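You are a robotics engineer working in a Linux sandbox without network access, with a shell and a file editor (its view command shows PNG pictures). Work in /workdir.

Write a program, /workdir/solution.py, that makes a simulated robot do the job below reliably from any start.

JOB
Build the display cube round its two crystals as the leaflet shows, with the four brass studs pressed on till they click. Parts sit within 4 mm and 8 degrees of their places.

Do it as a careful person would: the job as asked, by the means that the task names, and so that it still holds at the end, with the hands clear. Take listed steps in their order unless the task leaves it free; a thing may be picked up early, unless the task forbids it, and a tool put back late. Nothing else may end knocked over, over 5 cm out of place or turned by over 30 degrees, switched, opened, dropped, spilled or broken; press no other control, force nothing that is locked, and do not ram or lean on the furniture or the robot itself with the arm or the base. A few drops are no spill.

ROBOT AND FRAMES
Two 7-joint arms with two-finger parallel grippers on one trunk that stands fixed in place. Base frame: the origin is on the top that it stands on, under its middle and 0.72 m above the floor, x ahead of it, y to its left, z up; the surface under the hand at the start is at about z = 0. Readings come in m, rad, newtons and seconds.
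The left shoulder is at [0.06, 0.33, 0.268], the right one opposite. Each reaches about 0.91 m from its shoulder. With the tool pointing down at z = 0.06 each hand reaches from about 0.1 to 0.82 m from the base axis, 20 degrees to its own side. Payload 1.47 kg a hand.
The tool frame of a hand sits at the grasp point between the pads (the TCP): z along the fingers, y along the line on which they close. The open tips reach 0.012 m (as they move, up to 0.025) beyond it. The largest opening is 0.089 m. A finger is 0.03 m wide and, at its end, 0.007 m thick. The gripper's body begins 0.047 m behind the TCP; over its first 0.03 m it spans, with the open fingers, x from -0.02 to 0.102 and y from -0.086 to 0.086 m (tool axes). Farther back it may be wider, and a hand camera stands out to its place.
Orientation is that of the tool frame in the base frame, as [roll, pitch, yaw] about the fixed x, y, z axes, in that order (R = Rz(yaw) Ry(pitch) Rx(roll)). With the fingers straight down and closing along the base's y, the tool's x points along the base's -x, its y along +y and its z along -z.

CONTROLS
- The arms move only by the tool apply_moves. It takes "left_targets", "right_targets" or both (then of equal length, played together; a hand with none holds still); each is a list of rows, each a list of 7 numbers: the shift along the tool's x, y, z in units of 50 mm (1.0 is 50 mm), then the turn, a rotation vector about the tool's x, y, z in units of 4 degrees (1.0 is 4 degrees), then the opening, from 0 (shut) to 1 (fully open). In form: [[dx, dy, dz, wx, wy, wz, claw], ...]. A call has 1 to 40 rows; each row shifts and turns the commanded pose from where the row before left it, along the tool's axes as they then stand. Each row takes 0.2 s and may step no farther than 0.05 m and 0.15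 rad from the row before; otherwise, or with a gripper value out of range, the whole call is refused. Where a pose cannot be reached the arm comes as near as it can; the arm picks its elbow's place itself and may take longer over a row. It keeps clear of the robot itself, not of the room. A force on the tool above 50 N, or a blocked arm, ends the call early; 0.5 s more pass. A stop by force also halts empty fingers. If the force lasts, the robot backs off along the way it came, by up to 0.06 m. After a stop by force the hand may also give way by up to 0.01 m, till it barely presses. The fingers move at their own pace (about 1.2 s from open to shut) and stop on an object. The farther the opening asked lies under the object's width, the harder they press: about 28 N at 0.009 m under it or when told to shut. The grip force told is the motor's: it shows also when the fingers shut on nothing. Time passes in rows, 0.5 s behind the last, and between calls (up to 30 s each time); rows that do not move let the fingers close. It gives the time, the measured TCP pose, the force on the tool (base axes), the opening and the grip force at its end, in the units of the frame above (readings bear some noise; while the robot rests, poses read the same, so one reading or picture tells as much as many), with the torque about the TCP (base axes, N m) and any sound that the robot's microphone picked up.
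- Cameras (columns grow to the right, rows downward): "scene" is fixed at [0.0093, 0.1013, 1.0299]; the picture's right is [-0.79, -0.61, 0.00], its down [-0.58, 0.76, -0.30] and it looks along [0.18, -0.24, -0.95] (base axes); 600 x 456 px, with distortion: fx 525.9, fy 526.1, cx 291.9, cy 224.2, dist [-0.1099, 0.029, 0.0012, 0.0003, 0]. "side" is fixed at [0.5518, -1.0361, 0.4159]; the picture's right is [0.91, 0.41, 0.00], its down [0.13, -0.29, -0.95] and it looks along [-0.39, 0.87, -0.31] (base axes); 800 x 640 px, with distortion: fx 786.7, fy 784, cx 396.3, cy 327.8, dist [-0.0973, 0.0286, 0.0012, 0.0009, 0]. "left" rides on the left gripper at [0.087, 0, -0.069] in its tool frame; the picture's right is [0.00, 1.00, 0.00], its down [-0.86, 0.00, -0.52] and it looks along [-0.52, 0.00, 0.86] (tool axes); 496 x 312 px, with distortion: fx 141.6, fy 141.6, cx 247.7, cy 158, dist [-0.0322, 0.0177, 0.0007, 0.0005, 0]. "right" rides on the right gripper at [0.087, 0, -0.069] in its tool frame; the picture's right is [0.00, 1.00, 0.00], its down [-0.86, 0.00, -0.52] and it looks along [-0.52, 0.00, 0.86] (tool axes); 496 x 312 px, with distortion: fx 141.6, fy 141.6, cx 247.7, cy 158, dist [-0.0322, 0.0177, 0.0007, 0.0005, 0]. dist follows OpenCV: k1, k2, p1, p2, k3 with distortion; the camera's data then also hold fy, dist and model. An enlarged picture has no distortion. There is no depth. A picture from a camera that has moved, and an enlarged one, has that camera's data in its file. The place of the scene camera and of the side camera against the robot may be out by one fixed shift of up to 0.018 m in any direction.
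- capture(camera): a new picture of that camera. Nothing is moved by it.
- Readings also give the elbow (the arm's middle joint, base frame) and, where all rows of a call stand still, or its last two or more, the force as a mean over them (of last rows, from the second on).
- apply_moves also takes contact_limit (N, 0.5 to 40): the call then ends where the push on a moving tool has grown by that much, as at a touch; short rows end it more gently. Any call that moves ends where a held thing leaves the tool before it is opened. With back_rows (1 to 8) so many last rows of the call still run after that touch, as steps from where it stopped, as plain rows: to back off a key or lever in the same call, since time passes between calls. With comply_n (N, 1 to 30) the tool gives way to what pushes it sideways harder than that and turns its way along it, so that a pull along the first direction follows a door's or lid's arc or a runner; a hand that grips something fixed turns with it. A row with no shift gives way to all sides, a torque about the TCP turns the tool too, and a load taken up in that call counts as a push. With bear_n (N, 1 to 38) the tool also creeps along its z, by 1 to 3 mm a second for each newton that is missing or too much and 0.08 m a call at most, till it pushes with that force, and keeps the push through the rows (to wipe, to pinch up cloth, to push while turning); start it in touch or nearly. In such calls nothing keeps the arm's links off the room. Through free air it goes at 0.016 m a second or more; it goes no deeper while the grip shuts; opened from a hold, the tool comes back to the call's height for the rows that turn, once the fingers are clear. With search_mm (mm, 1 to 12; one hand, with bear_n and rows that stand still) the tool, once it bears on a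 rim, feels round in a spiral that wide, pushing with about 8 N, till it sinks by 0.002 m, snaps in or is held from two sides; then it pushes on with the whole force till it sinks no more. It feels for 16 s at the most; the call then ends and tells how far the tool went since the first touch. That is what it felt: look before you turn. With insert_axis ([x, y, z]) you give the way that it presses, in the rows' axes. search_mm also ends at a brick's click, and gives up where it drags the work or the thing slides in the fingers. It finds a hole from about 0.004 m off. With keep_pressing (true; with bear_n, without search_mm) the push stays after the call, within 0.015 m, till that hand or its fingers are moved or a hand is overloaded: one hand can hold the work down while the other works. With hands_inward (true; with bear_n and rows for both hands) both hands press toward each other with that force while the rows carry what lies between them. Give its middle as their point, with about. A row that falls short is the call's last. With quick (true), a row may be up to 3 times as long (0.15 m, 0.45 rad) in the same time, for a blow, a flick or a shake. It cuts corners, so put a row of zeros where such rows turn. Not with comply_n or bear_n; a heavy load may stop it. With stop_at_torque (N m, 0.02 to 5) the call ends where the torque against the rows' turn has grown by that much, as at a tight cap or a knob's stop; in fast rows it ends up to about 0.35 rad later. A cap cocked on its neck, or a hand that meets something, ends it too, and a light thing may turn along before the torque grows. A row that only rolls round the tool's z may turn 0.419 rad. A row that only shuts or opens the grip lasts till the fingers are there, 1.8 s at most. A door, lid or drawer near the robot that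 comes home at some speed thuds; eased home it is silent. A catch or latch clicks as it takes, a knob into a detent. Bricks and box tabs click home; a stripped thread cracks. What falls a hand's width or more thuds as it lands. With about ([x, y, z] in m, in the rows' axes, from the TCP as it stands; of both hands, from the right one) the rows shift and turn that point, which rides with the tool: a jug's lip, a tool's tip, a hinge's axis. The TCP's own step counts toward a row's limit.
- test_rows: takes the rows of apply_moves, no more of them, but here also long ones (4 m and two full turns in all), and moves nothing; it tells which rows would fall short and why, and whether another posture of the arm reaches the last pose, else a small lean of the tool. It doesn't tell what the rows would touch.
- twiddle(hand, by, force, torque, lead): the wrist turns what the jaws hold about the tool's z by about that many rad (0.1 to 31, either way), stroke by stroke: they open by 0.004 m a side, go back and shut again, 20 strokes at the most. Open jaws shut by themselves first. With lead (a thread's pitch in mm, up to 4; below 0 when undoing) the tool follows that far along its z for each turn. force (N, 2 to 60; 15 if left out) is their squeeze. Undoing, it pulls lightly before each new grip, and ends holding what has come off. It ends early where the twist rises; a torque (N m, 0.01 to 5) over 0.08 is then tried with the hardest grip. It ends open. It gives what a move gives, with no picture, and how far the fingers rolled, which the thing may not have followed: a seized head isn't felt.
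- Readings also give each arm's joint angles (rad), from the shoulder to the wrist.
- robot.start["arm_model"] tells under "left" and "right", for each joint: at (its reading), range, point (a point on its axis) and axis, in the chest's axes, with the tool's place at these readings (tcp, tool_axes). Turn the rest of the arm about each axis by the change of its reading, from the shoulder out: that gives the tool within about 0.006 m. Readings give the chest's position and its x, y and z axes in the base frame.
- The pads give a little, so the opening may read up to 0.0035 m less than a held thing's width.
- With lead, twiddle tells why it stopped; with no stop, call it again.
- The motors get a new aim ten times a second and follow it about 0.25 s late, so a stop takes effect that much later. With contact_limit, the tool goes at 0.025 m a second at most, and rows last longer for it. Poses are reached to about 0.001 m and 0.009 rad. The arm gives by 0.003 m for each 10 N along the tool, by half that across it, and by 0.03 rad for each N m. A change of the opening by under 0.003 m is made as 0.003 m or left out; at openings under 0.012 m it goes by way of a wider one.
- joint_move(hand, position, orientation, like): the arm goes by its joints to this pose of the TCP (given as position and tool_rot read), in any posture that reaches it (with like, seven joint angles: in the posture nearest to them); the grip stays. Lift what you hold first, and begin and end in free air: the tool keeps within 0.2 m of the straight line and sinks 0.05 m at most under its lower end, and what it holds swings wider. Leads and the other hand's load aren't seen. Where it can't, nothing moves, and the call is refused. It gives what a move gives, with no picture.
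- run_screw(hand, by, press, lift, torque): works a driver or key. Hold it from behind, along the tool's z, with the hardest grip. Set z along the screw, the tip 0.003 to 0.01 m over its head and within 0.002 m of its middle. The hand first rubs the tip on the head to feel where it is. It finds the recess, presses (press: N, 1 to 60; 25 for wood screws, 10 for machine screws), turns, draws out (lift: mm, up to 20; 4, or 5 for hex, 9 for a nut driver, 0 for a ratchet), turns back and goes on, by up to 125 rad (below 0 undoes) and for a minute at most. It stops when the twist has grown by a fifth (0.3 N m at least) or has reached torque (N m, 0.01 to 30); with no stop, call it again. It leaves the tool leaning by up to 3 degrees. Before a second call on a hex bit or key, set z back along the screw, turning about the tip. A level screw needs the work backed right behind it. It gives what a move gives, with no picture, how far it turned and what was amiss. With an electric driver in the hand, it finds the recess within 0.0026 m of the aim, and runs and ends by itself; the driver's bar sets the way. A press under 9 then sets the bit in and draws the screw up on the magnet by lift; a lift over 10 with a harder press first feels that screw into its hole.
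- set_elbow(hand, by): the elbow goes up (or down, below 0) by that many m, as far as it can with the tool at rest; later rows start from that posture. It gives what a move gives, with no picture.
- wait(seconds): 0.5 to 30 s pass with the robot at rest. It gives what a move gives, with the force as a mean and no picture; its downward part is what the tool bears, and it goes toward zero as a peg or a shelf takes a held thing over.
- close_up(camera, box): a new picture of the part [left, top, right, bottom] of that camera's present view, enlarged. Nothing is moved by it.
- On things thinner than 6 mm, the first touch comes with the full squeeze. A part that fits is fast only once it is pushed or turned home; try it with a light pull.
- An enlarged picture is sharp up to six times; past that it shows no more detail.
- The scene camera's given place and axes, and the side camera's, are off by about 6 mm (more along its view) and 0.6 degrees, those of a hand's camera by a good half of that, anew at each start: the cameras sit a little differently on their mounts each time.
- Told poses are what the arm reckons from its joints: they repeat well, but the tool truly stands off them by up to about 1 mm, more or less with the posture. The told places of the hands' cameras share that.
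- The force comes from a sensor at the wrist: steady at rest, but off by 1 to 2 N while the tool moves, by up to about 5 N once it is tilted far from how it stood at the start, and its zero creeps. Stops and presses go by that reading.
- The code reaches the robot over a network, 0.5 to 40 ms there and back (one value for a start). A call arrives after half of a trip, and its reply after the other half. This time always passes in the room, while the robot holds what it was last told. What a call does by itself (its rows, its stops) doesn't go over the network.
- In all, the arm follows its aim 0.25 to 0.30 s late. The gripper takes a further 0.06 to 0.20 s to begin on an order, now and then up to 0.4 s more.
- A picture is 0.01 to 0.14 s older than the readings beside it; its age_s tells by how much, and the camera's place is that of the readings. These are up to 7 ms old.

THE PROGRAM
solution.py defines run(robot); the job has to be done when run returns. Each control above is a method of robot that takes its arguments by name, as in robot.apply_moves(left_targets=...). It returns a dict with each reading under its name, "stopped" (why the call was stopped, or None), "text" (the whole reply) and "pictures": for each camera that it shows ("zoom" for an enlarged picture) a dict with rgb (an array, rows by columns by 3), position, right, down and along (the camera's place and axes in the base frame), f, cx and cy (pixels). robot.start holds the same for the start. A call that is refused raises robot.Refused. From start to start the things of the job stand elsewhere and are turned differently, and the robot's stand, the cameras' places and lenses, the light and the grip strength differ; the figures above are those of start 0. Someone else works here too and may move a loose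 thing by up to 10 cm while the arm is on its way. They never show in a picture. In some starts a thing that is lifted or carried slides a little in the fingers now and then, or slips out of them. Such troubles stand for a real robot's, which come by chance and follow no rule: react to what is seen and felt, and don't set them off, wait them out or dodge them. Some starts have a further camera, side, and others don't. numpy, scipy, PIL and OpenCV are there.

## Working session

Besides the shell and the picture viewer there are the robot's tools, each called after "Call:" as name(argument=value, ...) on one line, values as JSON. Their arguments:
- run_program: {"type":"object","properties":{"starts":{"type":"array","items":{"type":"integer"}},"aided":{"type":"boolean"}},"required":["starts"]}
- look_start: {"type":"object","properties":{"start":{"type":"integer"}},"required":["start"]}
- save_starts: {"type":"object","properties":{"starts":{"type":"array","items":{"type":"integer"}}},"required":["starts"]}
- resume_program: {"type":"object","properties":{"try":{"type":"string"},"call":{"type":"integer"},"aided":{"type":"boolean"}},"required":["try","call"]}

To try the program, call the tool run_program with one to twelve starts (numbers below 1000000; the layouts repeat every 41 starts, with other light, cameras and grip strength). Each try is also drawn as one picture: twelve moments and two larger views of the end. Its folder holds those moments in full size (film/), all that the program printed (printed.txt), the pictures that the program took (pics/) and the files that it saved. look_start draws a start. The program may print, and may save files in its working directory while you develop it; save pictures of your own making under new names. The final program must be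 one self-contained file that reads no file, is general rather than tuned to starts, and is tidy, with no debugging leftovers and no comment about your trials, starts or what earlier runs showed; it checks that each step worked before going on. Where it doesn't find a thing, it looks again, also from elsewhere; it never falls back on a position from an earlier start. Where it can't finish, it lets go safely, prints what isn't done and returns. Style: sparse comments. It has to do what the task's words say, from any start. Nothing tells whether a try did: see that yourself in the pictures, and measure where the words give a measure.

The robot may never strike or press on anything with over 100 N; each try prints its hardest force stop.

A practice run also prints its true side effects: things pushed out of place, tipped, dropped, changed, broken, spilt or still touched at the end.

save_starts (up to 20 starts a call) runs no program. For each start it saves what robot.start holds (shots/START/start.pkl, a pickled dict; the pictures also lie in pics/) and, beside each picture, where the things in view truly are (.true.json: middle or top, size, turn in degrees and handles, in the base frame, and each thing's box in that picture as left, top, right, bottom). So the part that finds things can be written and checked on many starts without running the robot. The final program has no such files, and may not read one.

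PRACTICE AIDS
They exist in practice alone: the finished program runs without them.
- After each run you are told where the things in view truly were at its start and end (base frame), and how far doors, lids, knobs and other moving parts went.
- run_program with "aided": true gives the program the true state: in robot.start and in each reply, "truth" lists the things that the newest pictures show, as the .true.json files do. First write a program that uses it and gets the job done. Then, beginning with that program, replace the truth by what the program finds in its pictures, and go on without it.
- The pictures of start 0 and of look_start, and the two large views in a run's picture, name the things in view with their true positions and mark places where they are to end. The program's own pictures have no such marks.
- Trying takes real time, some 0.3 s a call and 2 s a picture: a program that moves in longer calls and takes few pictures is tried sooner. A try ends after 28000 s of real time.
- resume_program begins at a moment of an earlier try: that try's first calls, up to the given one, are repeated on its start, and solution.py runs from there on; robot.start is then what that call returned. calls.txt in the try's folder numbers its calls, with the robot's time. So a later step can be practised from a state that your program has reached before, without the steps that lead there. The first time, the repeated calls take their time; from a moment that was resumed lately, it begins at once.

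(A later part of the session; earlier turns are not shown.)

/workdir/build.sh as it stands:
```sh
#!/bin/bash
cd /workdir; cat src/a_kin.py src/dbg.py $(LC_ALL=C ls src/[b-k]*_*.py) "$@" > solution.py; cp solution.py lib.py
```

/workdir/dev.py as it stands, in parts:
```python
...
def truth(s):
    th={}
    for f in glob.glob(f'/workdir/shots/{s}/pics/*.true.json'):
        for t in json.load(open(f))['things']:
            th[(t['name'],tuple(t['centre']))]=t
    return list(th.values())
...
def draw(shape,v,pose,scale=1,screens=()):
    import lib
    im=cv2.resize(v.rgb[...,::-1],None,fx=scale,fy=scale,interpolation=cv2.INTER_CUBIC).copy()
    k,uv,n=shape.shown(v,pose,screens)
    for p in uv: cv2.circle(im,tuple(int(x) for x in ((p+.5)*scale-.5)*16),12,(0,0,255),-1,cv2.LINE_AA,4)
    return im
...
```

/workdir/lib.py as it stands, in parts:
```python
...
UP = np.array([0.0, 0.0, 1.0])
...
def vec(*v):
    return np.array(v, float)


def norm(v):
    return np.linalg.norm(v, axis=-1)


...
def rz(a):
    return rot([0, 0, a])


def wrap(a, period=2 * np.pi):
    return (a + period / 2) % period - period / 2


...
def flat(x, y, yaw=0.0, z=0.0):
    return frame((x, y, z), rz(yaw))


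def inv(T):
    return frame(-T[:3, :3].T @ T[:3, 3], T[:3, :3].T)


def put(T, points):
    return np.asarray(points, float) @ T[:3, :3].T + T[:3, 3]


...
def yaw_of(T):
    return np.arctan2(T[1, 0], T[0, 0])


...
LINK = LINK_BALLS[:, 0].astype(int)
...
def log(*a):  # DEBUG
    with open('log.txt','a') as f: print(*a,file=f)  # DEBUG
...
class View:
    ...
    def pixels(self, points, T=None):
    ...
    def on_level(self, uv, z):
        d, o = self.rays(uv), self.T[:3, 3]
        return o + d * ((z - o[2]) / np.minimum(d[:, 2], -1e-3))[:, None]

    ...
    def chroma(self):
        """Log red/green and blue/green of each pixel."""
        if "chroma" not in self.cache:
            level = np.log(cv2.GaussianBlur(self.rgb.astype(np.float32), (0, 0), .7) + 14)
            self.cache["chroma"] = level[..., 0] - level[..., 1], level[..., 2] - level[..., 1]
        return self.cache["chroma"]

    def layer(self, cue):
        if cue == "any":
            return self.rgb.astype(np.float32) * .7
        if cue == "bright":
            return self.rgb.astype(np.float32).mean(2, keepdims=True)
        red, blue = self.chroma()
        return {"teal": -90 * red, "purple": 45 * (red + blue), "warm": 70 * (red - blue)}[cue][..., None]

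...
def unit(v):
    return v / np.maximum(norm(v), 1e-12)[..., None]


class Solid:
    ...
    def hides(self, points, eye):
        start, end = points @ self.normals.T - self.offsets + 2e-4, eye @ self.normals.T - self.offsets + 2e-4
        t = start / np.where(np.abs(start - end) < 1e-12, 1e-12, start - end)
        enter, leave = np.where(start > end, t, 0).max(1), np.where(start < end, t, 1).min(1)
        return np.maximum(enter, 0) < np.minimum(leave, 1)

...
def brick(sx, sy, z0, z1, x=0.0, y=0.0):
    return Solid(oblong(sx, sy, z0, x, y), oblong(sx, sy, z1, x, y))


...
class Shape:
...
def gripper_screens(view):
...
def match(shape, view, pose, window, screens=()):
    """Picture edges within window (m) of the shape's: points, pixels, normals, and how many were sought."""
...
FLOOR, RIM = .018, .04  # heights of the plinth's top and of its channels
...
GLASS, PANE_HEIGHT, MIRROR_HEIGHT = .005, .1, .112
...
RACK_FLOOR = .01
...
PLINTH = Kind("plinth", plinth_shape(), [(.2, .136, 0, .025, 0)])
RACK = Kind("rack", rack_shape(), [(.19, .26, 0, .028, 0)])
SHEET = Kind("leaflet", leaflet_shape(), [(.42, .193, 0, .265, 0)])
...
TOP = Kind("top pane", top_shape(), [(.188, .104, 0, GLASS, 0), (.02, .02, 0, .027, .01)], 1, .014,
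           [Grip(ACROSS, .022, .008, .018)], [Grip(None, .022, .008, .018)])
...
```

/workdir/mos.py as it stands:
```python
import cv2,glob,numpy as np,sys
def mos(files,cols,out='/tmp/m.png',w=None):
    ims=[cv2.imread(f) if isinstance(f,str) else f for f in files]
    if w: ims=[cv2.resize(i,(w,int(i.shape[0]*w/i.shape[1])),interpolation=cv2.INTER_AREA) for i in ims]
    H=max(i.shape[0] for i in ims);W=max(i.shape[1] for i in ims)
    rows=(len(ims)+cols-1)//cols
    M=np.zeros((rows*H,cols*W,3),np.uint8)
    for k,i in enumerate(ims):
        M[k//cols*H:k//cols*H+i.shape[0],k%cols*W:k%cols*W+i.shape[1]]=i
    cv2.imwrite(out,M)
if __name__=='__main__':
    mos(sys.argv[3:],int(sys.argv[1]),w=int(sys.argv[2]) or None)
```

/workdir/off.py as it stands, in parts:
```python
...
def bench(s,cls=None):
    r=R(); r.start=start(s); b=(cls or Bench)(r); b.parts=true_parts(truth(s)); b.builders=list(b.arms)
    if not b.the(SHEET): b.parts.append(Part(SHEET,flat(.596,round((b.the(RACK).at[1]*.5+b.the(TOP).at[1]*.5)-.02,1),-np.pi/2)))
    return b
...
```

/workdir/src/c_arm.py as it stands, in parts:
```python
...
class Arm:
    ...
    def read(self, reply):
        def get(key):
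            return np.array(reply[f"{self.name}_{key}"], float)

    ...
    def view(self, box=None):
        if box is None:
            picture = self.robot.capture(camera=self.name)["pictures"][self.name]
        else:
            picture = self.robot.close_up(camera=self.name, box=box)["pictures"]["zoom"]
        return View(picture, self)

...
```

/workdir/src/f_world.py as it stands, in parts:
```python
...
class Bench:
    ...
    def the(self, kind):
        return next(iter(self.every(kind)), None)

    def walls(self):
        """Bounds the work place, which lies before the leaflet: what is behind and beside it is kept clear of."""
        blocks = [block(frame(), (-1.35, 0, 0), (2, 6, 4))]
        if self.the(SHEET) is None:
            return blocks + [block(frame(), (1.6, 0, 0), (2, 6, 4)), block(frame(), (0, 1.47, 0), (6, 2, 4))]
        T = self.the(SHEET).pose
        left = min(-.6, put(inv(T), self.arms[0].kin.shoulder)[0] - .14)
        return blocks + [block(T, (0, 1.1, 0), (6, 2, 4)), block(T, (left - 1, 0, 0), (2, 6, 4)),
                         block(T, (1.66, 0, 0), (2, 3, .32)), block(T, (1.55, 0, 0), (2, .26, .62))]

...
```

```bash
cd /workdir && cat > src/g_see.py <<'EOF'


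# ---------------------------------------------------------------- finding things in pictures

CELL = .005
GRID = np.stack(np.meshgrid(np.arange(-.25, 1.0, CELL), np.arange(-1.0, 1.0, CELL), [0.0]), -1)[:, :, 0]
TABLE_HUE = vec(.06, -.15)
TINTS = {  # red, blue and brightness against the table's, and their spreads
    PLINTH: ((-.1, .17, -.6), (.07, .08, .45)), RACK: ((.16, -.22, .3), (.07, .11, .45)),
    TOP: ((-.17, .11, .3), (.06, .07, .45)), SHEET: ((-.06, .09, .4), (.04, .05, .3))}


def hidden(eye, points, balls):
    """Which points lie behind any of the balls, seen from eye."""
    rays, centres = (points - eye).astype(np.float32), (balls[:, :3] - eye).astype(np.float32)
    along = unit(rays) @ centres.T
    aside = (centres ** 2).sum(1) - along ** 2
    return ((along > 0) & (along < norm(rays)[:, None] + balls[:, 3]) & (aside < balls[:, 3] ** 2)).any(1)


def in_sight(view, points, balls):
    eye = view.T[:3, 3]
    seen = ~hidden(eye, points, balls)
    for solid, T in gripper_screens(view):
        seen &= ~solid.hides(put(inv(T), points), put(inv(T), eye))
    return seen


class Look:
    """A picture, where the robot leaves it open, and its colours against the table's."""

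    def __init__(self, view, balls, table=None):
        self.view = view
        w, h = view.size.astype(int)
        uv = np.stack(np.meshgrid(np.arange(1.5, w, 4), np.arange(1.5, h, 4)), -1)
        ground = view.on_level(uv, 0.0)
        seen = in_sight(view, ground, balls).reshape(uv.shape[:2]).astype(np.uint8)
        self.open = cv2.resize(cv2.erode(seen, np.ones((3, 3))), (w, h), interpolation=cv2.INTER_NEAREST) > 0
        tone = np.dstack([*view.chroma(), np.log(cv2.GaussianBlur(view.layer("bright"), (0, 0), .7) + 14)])
        if table is None:
            near = (norm((ground[:, :2] - [.26, 0]) / [.28, .55]) < 1) & (seen.ravel() > 0)
            samples = cv2.resize(tone, seen.shape[::-1], interpolation=cv2.INTER_AREA).reshape(-1, 3)[near]
            table = np.r_[TABLE_HUE, 4.5]
            for width in (.07, .05, .04):
                alike = samples[norm(samples[:, :2] - table[:2]) < width]
                table = np.median(alike, 0) if len(alike) > 20 else table
        self.table, self.tone = table, (tone - table).astype(np.float32)

    def likeness(self, centre, spread):
        return np.exp(-.25 * (((self.tone - centre) / spread) ** 2).sum(-1) ** 1.5).astype(np.float32)

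    def from_above(self, image, z):
        uv = self.view.pixels(GRID + z * UP).astype(np.float32)
        return cv2.remap(image * self.open, uv[..., 0], uv[..., 1], cv2.INTER_LINEAR)


def patches(kind):
    """Level oblongs (z, size x, size y, middle y, weight) that show the kind's colour, or the table round it."""
    if kind is SHEET:
        found = [(0, .42, .04, -.12, -1.5)]
        for z in (.02, .06, .11, .18):
            y = -.0965 + .72 * z
            found += [(z, .42, .025, y, 2), (z, .5, .025, y, -1)]
        return found
    x, y, *_ = kind.body[0]
    return [({PLINTH: FLOOR, RACK: RACK_FLOOR, TOP: GLASS}[kind], *patch)
            for patch in ((x, y, 0, 2), (x + .05, y + .05, 0, -1))]


def scan(kind, looks, allowed, count=4):
    """The poses on the table at which the pictures show most of the kind's colour and least round it."""
    shapes = patches(kind)
    evidence = [look.likeness(*TINTS[kind]) - look.likeness(0, (.045, .055, .5)) for look in looks]
    maps = {}
    for z in {s[0] for s in shapes}:
        seen = sum(look.from_above(np.ones_like(e), z) for look, e in zip(looks, evidence))
        maps[z] = sum(look.from_above(e, z) for look, e in zip(looks, evidence)) / np.maximum(seen, 1)
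    reach = int((kind.radius + .05) / CELL)
    cells = np.stack(np.meshgrid(*[np.arange(-reach, reach + 1) * CELL] * 2), -1)
    yaws = np.radians(np.arange(-165, -14, 5) if kind is SHEET else np.arange(0, 180, 5))
    scores = []
    for yaw in yaws:
        local = cells @ rz(yaw)[:2, :2]
        kernels = {z: sum(w * (np.abs(local - [0, y]) < vec(sx, sy) / 2).all(-1)
                          for level, sx, sy, y, w in shapes if level == z).astype(np.float32) for z in maps}
        scores.append(sum(cv2.filter2D(maps[z], -1, k, borderType=cv2.BORDER_CONSTANT) for z, k in kernels.items())
                      / sum(np.abs(k).sum() for k in kernels.values()))
    best, turn = np.where(allowed, np.max(scores, 0), -1), np.argmax(scores, 0)
    found = []
    for _ in range(count):
        k = np.unravel_index(best.argmax(), best.shape)
        found.append((best[k], flat(*GRID[k][:2], yaws[turn[k]])))
        best[norm(GRID - GRID[k]) < .05] = -1
    return found
EOF
python3 - <<'EOF'
s=open('/workdir/src/f_world.py').read()
s=s.replace('''    def walls(self):''','''    def blinds(self, view):
        """The robot as balls that may hide things from this camera."""
        balls = [[.006 - .224 * z, 0, .1 + z, .034] for z in np.arange(0, .7, .03)]
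        balls += [[-.13, 0, .8, .16], [0, 0, .02, .056], [0, 0, .07, .05]]
        balls += [[x, 0, .1, .036] for x in (-.07, -.035, .03, .055)]
        for arm in self.arms:
            x, y, _ = arm.kin.shoulder
            balls += [[x, y, z, .056] for z in (.04, .08, .12, .16)] + [[x, y, 0, .07], [x - .065, y, .025, .04]]
            body = arm.body() + [0, 0, 0, .008]
            balls += list(body[:len(LINK)] if arm is view.arm else body)
            if arm.load:
                load = arm.load.part.kind.balls()
                balls += list(np.c_[put(arm.T @ arm.load.pose, load[:, :3]), load[:, 3] + .005])
        balls = np.array(balls)
        return balls[norm(balls[:, :3] - view.T[:3, 3]) > balls[:, 3] + .01]

    def walls(self):''')
open('/workdir/src/f_world.py','w').write(s)
EOF
./build.sh; cat > big.py <<'EOF'
from off import *
import mos
def looks_of(b):
    st=b.robot.start; arms={a.name:a for a in b.arms}
    vs=[View(p,arms.get(n)) for n,p in st['pictures'].items() if n!='side' or SIDECAM]
    return [Look(v,b.blinds(v)) for v in vs]
SIDECAM=0
if __name__=='__main__':
  ims=[]
  for s in map(int,sys.argv[1:]):
    b=bench(s); L=looks_of(b)
    for l in L:
        im=l.view.rgb[...,::-1].copy(); im[~l.open]=im[~l.open]*.5+vec(0,0,120); ims.append(cv2.resize(im,(496,312 if im.shape[0]==312 else 377)))
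        print(s,l.table.round(2),end=' ')
    print()
  mos.mos(ims,3)
EOF
python3 big.py 1 3 13
```

```text
1 [ 0.06 -0.2   4.78] 1 [ 0.06 -0.18  4.98] 1 [ 0.07 -0.16  4.9 ] 
3 [ 0.09 -0.16  4.56] 3 [ 0.1  -0.17  4.89] 3 [ 0.1  -0.18  4.58] 
13 [ 0.06 -0.15  4.59] 13 [ 0.09 -0.18  4.74] 13 [ 0.1  -0.18  4.68] 
```

View /tmp/m.png

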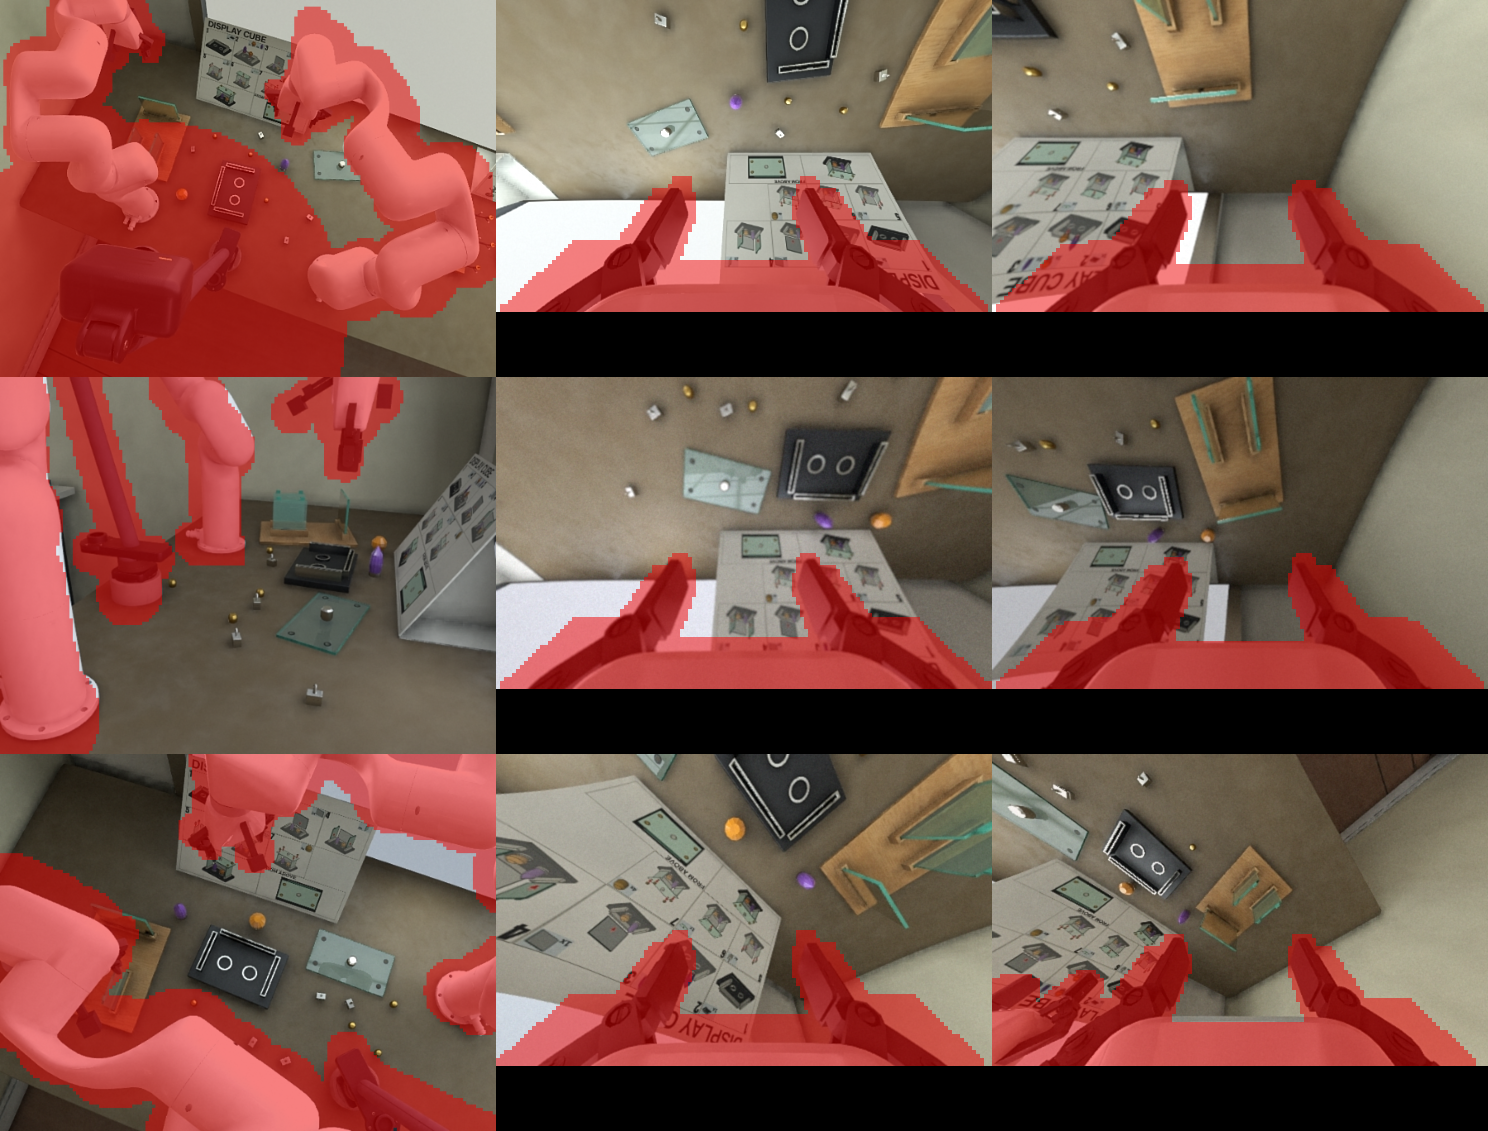

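```bash
cd /workdir && sed -i 's/\[-.13, 0, .8, .16\]/[-.14, 0, .8, .09]/' src/f_world.py && ./build.sh && cat > big2.py <<'EOF'
from big import *
for s in map(int,sys.argv[1:]):
    b=bench(s); t0=time.time(); L=looks_of(b); out=[]
    for k in (PLINTH,SHEET,RACK,TOP):
        allowed=norm((GRID[...,:2]-[.3,0])/[.4,.8])<1
        f=scan(k,L,allowed); T=b.the(k).pose
        e=[norm(p[:2,3]-T[:2,3]) for _,p in f]
        other=max([sc for (sc,_),d in zip(f,e) if d>.12]+[0])
        out.append('%s %.2f(%.2f) %3.0f %3.0f'%(k.name[:2],f[0][0],other,e[0]*1e3,np.degrees(wrap(yaw_of(f[0][1])-yaw_of(T),np.pi))))
    print('%2d'%s,' | '.join(out),'%.0fs'%(time.time()-t0),flush=True)
EOF
python3 big2.py $(seq 0 39)
```

```text
 0 pl 0.61(0.00)  12   1 | le 0.57(0.00)  17  -1 | ra 0.68(0.00)   7  -2 | to 0.72(0.30)   9   1 2s
 1 pl 0.66(0.28)  14  -1 | le 0.57(0.52) 105   0 | ra 0.42(0.00)  10   0 | to 0.69(0.31)   8   2 2s
 2 pl 0.68(0.00)   6  -2 | le 0.53(0.45)  17   0 | ra 0.57(0.00)   9  -1 | to 0.69(0.29)   8   2 2s
 3 pl 0.55(0.00)   3   2 | le 0.45(0.00)   5   0 | ra 0.52(0.00)  12   1 | to 0.65(0.30)   3  -1 2s
 4 pl 0.71(0.27)   6   0 | le 0.49(0.00)  10   0 | ra 0.46(0.00)   3  -1 | to 0.71(0.28)   5   0 2s
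 5 pl 0.57(0.00)   8   5 | le 0.48(0.43)   8   1 | ra 0.45(0.00)  13   3 | to 0.70(0.31)   7  -2 2s
 6 pl 0.52(0.00)  17   0 | le 0.31(0.29)  71  -5 | ra 0.47(0.00)  23   2 | to 0.66(0.00)  12   0 2s
 7 pl 0.68(0.00)   7   0 | le 0.56(0.00)  16   0 | ra 0.40(0.00)   7   2 | to 0.76(0.32)   4   1 2s
 8 pl 0.56(0.00)   4  -3 | le 0.46(0.00)  12  -5 | ra 0.59(0.00)   6   0 | to 0.78(0.31)   4  -1 2s
 9 pl 0.75(0.29)   7   0 | le 0.60(0.00)   3  -1 | ra 0.58(0.00)  12  -3 | to 0.80(0.00)  10  -2 2s
10 pl 0.56(0.00)   2   3 | le 0.51(0.46)  12   0 | ra 0.53(0.00)  31   2 | to 0.64(0.00)   5  -6 2s
11 pl 0.51(0.00)   6   0 | le 0.59(0.00)  12   0 | ra 0.43(0.00)   5   2 | to 0.84(0.32)   1  -1 2s
12 pl 0.61(0.30)  11   4 | le 0.60(0.00)   4  -2 | ra 0.47(0.00)  12   5 | to 0.73(0.29)  11  -1 2s
13 pl 0.62(0.00)  13  -2 | le 0.61(0.00)   9   0 | ra 0.51(0.00)   7   3 | to 0.74(0.28)  12  -4 2s
14 pl 0.69(0.00)   5  -1 | le 0.60(0.00)   5   0 | ra 0.45(0.00)  15   0 | to 0.70(0.31)   7   1 2s
15 pl 0.56(0.00)  16  -1 | le 0.50(0.41) 101   0 | ra 0.52(0.00)  15   0 | to 0.57(0.35)   7   2 2s
16 pl 0.69(0.00)   3  -1 | le 0.51(0.00)  16   0 | ra 0.44(0.00)   7  -1 | to 0.67(0.27)   7   1 2s
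17 pl 0.64(0.00)   5   0 | le 0.57(0.00)   9   1 | ra 0.55(0.00)   5   2 | to 0.64(0.00)   3   0 2s
18 pl 0.61(0.00)  17   1 | le 0.60(0.49) 116   0 | ra 0.44(0.00)  13  -1 | to 0.69(0.33)   0  -2 2s
19 pl 0.51(0.00)  47  -1 | le 0.57(0.00)  17   0 | ra 0.39(0.00)  39   0 | to 0.70(0.34)   7   0 2s
20 pl 0.57(0.00)  11  -2 | le 0.53(0.00)  19   0 | ra 0.51(0.00)  13   5 | to 0.64(0.00)   4   3 2s
21 pl 0.70(0.00)  10  -1 | le 0.58(0.00)  12   0 | ra 0.66(0.00)  15   0 | to 0.72(0.31)   2   0 2s
22 pl 0.63(0.00)  21   0 | le 0.52(0.43)  12   0 | ra 0.47(0.00)   9   0 | to 0.64(0.30)   9   2 2s
23 pl 0.69(0.00)   4   3 | le 0.59(0.00)   7   1 | ra 0.40(0.00)   8   1 | to 0.74(0.27)   4   0 2s
24 pl 0.47(0.00)  66   3 | le 0.60(0.50)  59   5 | ra 0.39(0.00)   5   2 | to 0.66(0.32)   3  -2 2s
25 pl 0.44(0.00)   6   1 | le 0.59(0.00)   3   0 | ra 0.42(0.00)  13   4 | to 0.73(0.31)   4  -1 2s
26 pl 0.62(0.26)   6   1 | le 0.55(0.00)  12   0 | ra 0.47(0.00)  10   4 | to 0.56(0.31)   8   4 2s
27 pl 0.61(0.00)   5   2 | le 0.56(0.52)  21   0 | ra 0.49(0.00)  15   3 | to 0.73(0.32)   5   1 2s
28 pl 0.76(0.00)  12   2 | le 0.58(0.00)  11   0 | ra 0.52(0.00)  10   0 | to 0.79(0.34)   5  -2 2s
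29 pl 0.64(0.00)   4   0 | le 0.54(0.00)   1   0 | ra 0.54(0.00)   9  -1 | to 0.65(0.27)   7   2 2s
30 pl 0.70(0.00)   5  -2 | le 0.62(0.50)  96   0 | ra 0.45(0.00)  13   1 | to 0.77(0.31)   6  -1 2s
31 pl 0.67(0.00)  14  -3 | le 0.58(0.00)  16   1 | ra 0.51(0.00)   7   2 | to 0.65(0.27)   7   0 2s
32 pl 0.64(0.00)   5   2 | le 0.59(0.00)  11   0 | ra 0.34(0.00)   5  -1 | to 0.66(0.32)  12  -4 2s
33 pl 0.74(0.00)  10  -2 | le 0.57(0.00)   1   0 | ra 0.51(0.00)   9  -1 | to 0.78(0.29)   1   1 2s
34 pl 0.53(0.00)   2   0 | le 0.43(0.38)  28 -10 | ra 0.46(0.00)   3  -1 | to 0.59(0.00)   2  -3 2s
35 pl 0.67(0.00)   6   5 | le 0.52(0.00)   6   0 | ra 0.60(0.00)   5   3 | to 0.70(0.29)   7   6 2s
36 pl 0.60(0.00)   5   1 | le 0.61(0.00)  16   0 | ra 0.42(0.00)  38 -87 | to 0.69(0.30)  10   3 2s
37 pl 0.64(0.00)   8   1 | le 0.52(0.46)   1   2 | ra 0.47(0.00)  16   3 | to 0.74(0.32)   7   1 2s
38 pl 0.65(0.26)   8  -3 | le 0.56(0.45)  12   0 | ra 0.49(0.00)  15   1 | to 0.78(0.30)   4  -2 2s
39 pl 0.75(0.00)  17  -1 | le 0.59(0.00)  17   0 | ra 0.53(0.00)  12   1 | to 0.61(0.28)   4   4 2s
```

```bash
cd /workdir && cat > /tmp/l.py <<'EOF'
import sys; sys.path.insert(0,'/workdir')
from big import *
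from dev import draw
ims=[]
for s in (1,6,15,18,24,30,34):
    print(s,[t['centre'] for t in truth(s) if t['name']=='display cube leaflet'])
for s in (1,6,24):
    b=bench(s); L=looks_of(b); f=scan(SHEET,L,norm((GRID[...,:2]-[.3,0])/[.4,.8])<1); print(f[0][1][:2,3])
    for l in L: ims.append(cv2.resize(draw(SHEET.shape,l.view,f[0][1]),(496,340)))
mos.mos(ims,3)
EOF
python3 /tmp/l.py
```

```text
1 []
6 []
15 []
18 []
24 []
30 []
34 []
[0.59  0.105]
[ 0.585 -0.13 ]
[0.575 0.255]
```

View /tmp/m.png

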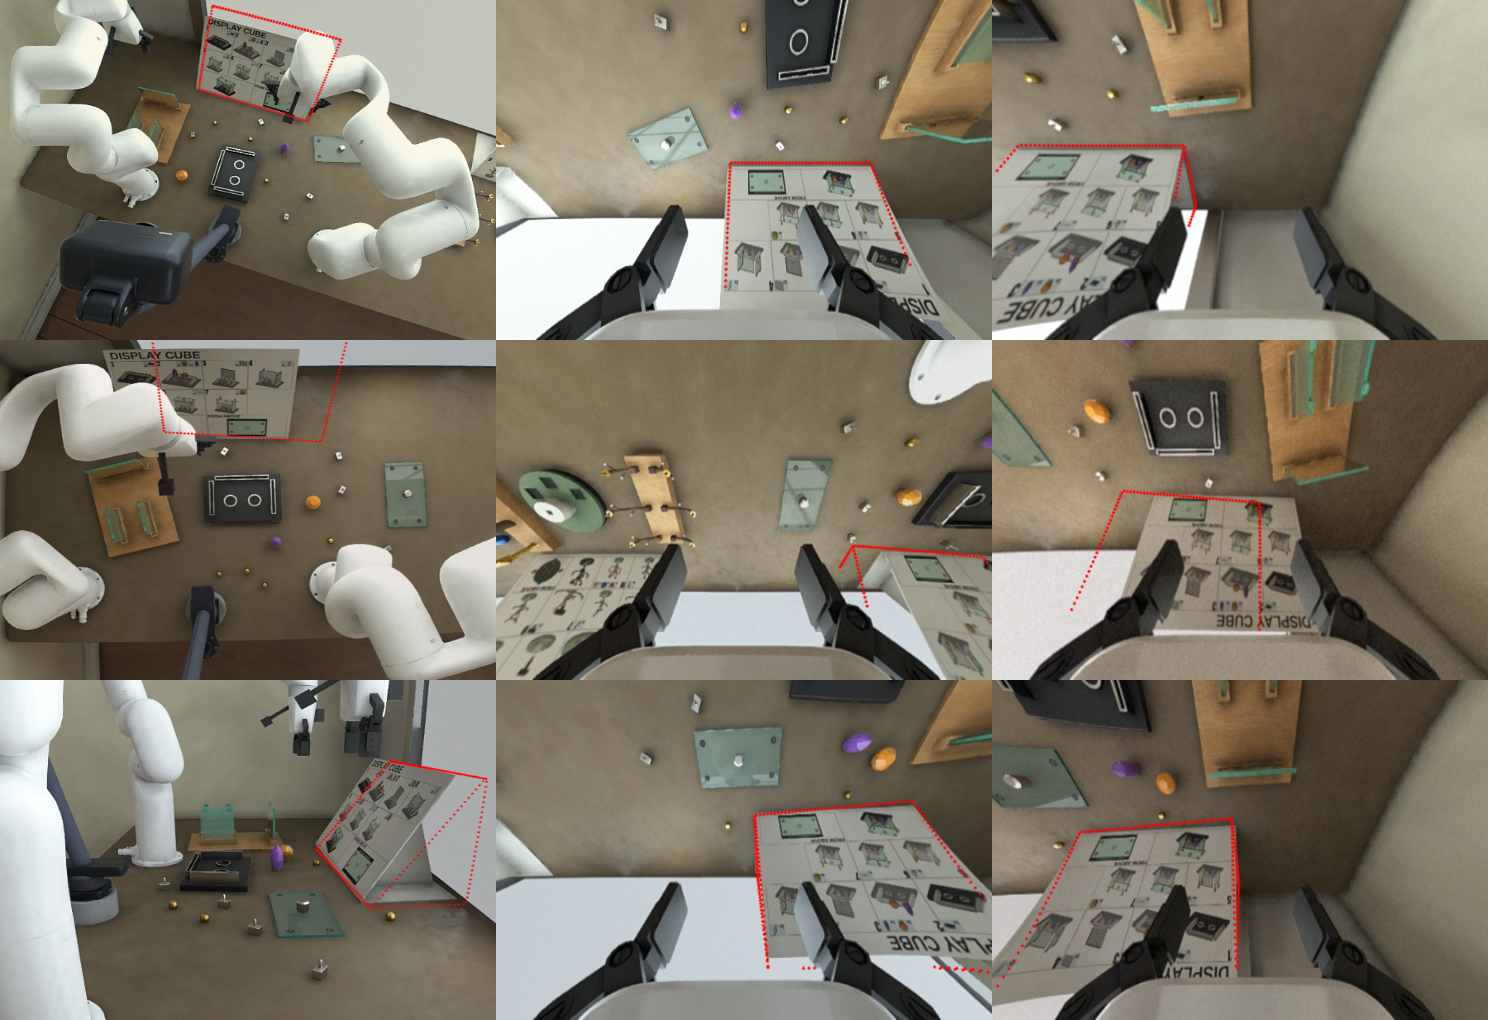

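```bash
cd /workdir && cat > /tmp/l.py <<'EOF'
import sys; sys.path.insert(0,'/workdir')
from big import *
from dev import draw
import big; big.SIDECAM=1
def shp(d):
    y0,y1,h,w=d
    face=vec([-w/2,y0,0],[w/2,y0,0],[w/2,y1,h],[-w/2,y1,h]); n=unit(np.cross(face[1]-face[0],face[2]-face[1]))
    e=[(a,b,n,n,np.cross(b-a,n),False,'any') for a,b in zip(face,np.roll(face,-1,0))]
    return Shape([],e,.01,[brick(.42,.19,0,.26)])
data=[]
for s in range(40):
    if not [t for t in truth(s) if t['name']=='display cube leaflet']: continue
    b=bench(s); data+=[(l,b.the(SHEET).pose) for l in looks_of(b)]
d=vec(-.0965,.045,.265,.42)
for win in (.02,.015,.01,.01):
    S=shp(d); M=[]
    for l,T in data:
        m=match(S,l.view,T,win)
        if len(m[0])<5: continue
        ok=l.open[np.clip(m[1][:,1].astype(int),0,l.open.shape[0]-1),np.clip(m[1][:,0].astype(int),0,l.open.shape[1]-1)]
        P=m[0][ok]; M.append((l.view,T,P[:,0]/d[3],P[:,2]/d[2],m[1][ok],m[2][ok]))
    def err(d): return np.concatenate([((v.pixels(put(T,np.c_[a*d[3],d[0]+t*(d[1]-d[0]),t*d[2]]))-uv)*n).sum(1) for v,T,a,t,uv,n in M])
    d=least_squares(err,d,loss='soft_l1',x_scale=.01).x; print(d,np.median(np.abs(err(d))))
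ims=[cv2.resize(draw(shp(d),l.view,T),(496,340)) for l,T in data[4:10]]
mos.mos(ims,3)
EOF
python3 /tmp/l.py
```

```text
[-0.0944  0.0473  0.2644  0.421 ] 2.027818599541143
[-0.0941  0.0481  0.2642  0.4217] 1.7572974595408928
[-0.094   0.0486  0.2642  0.422 ] 1.354694528840744
[-0.0939  0.0491  0.2642  0.4223] 1.3364796444261486
```

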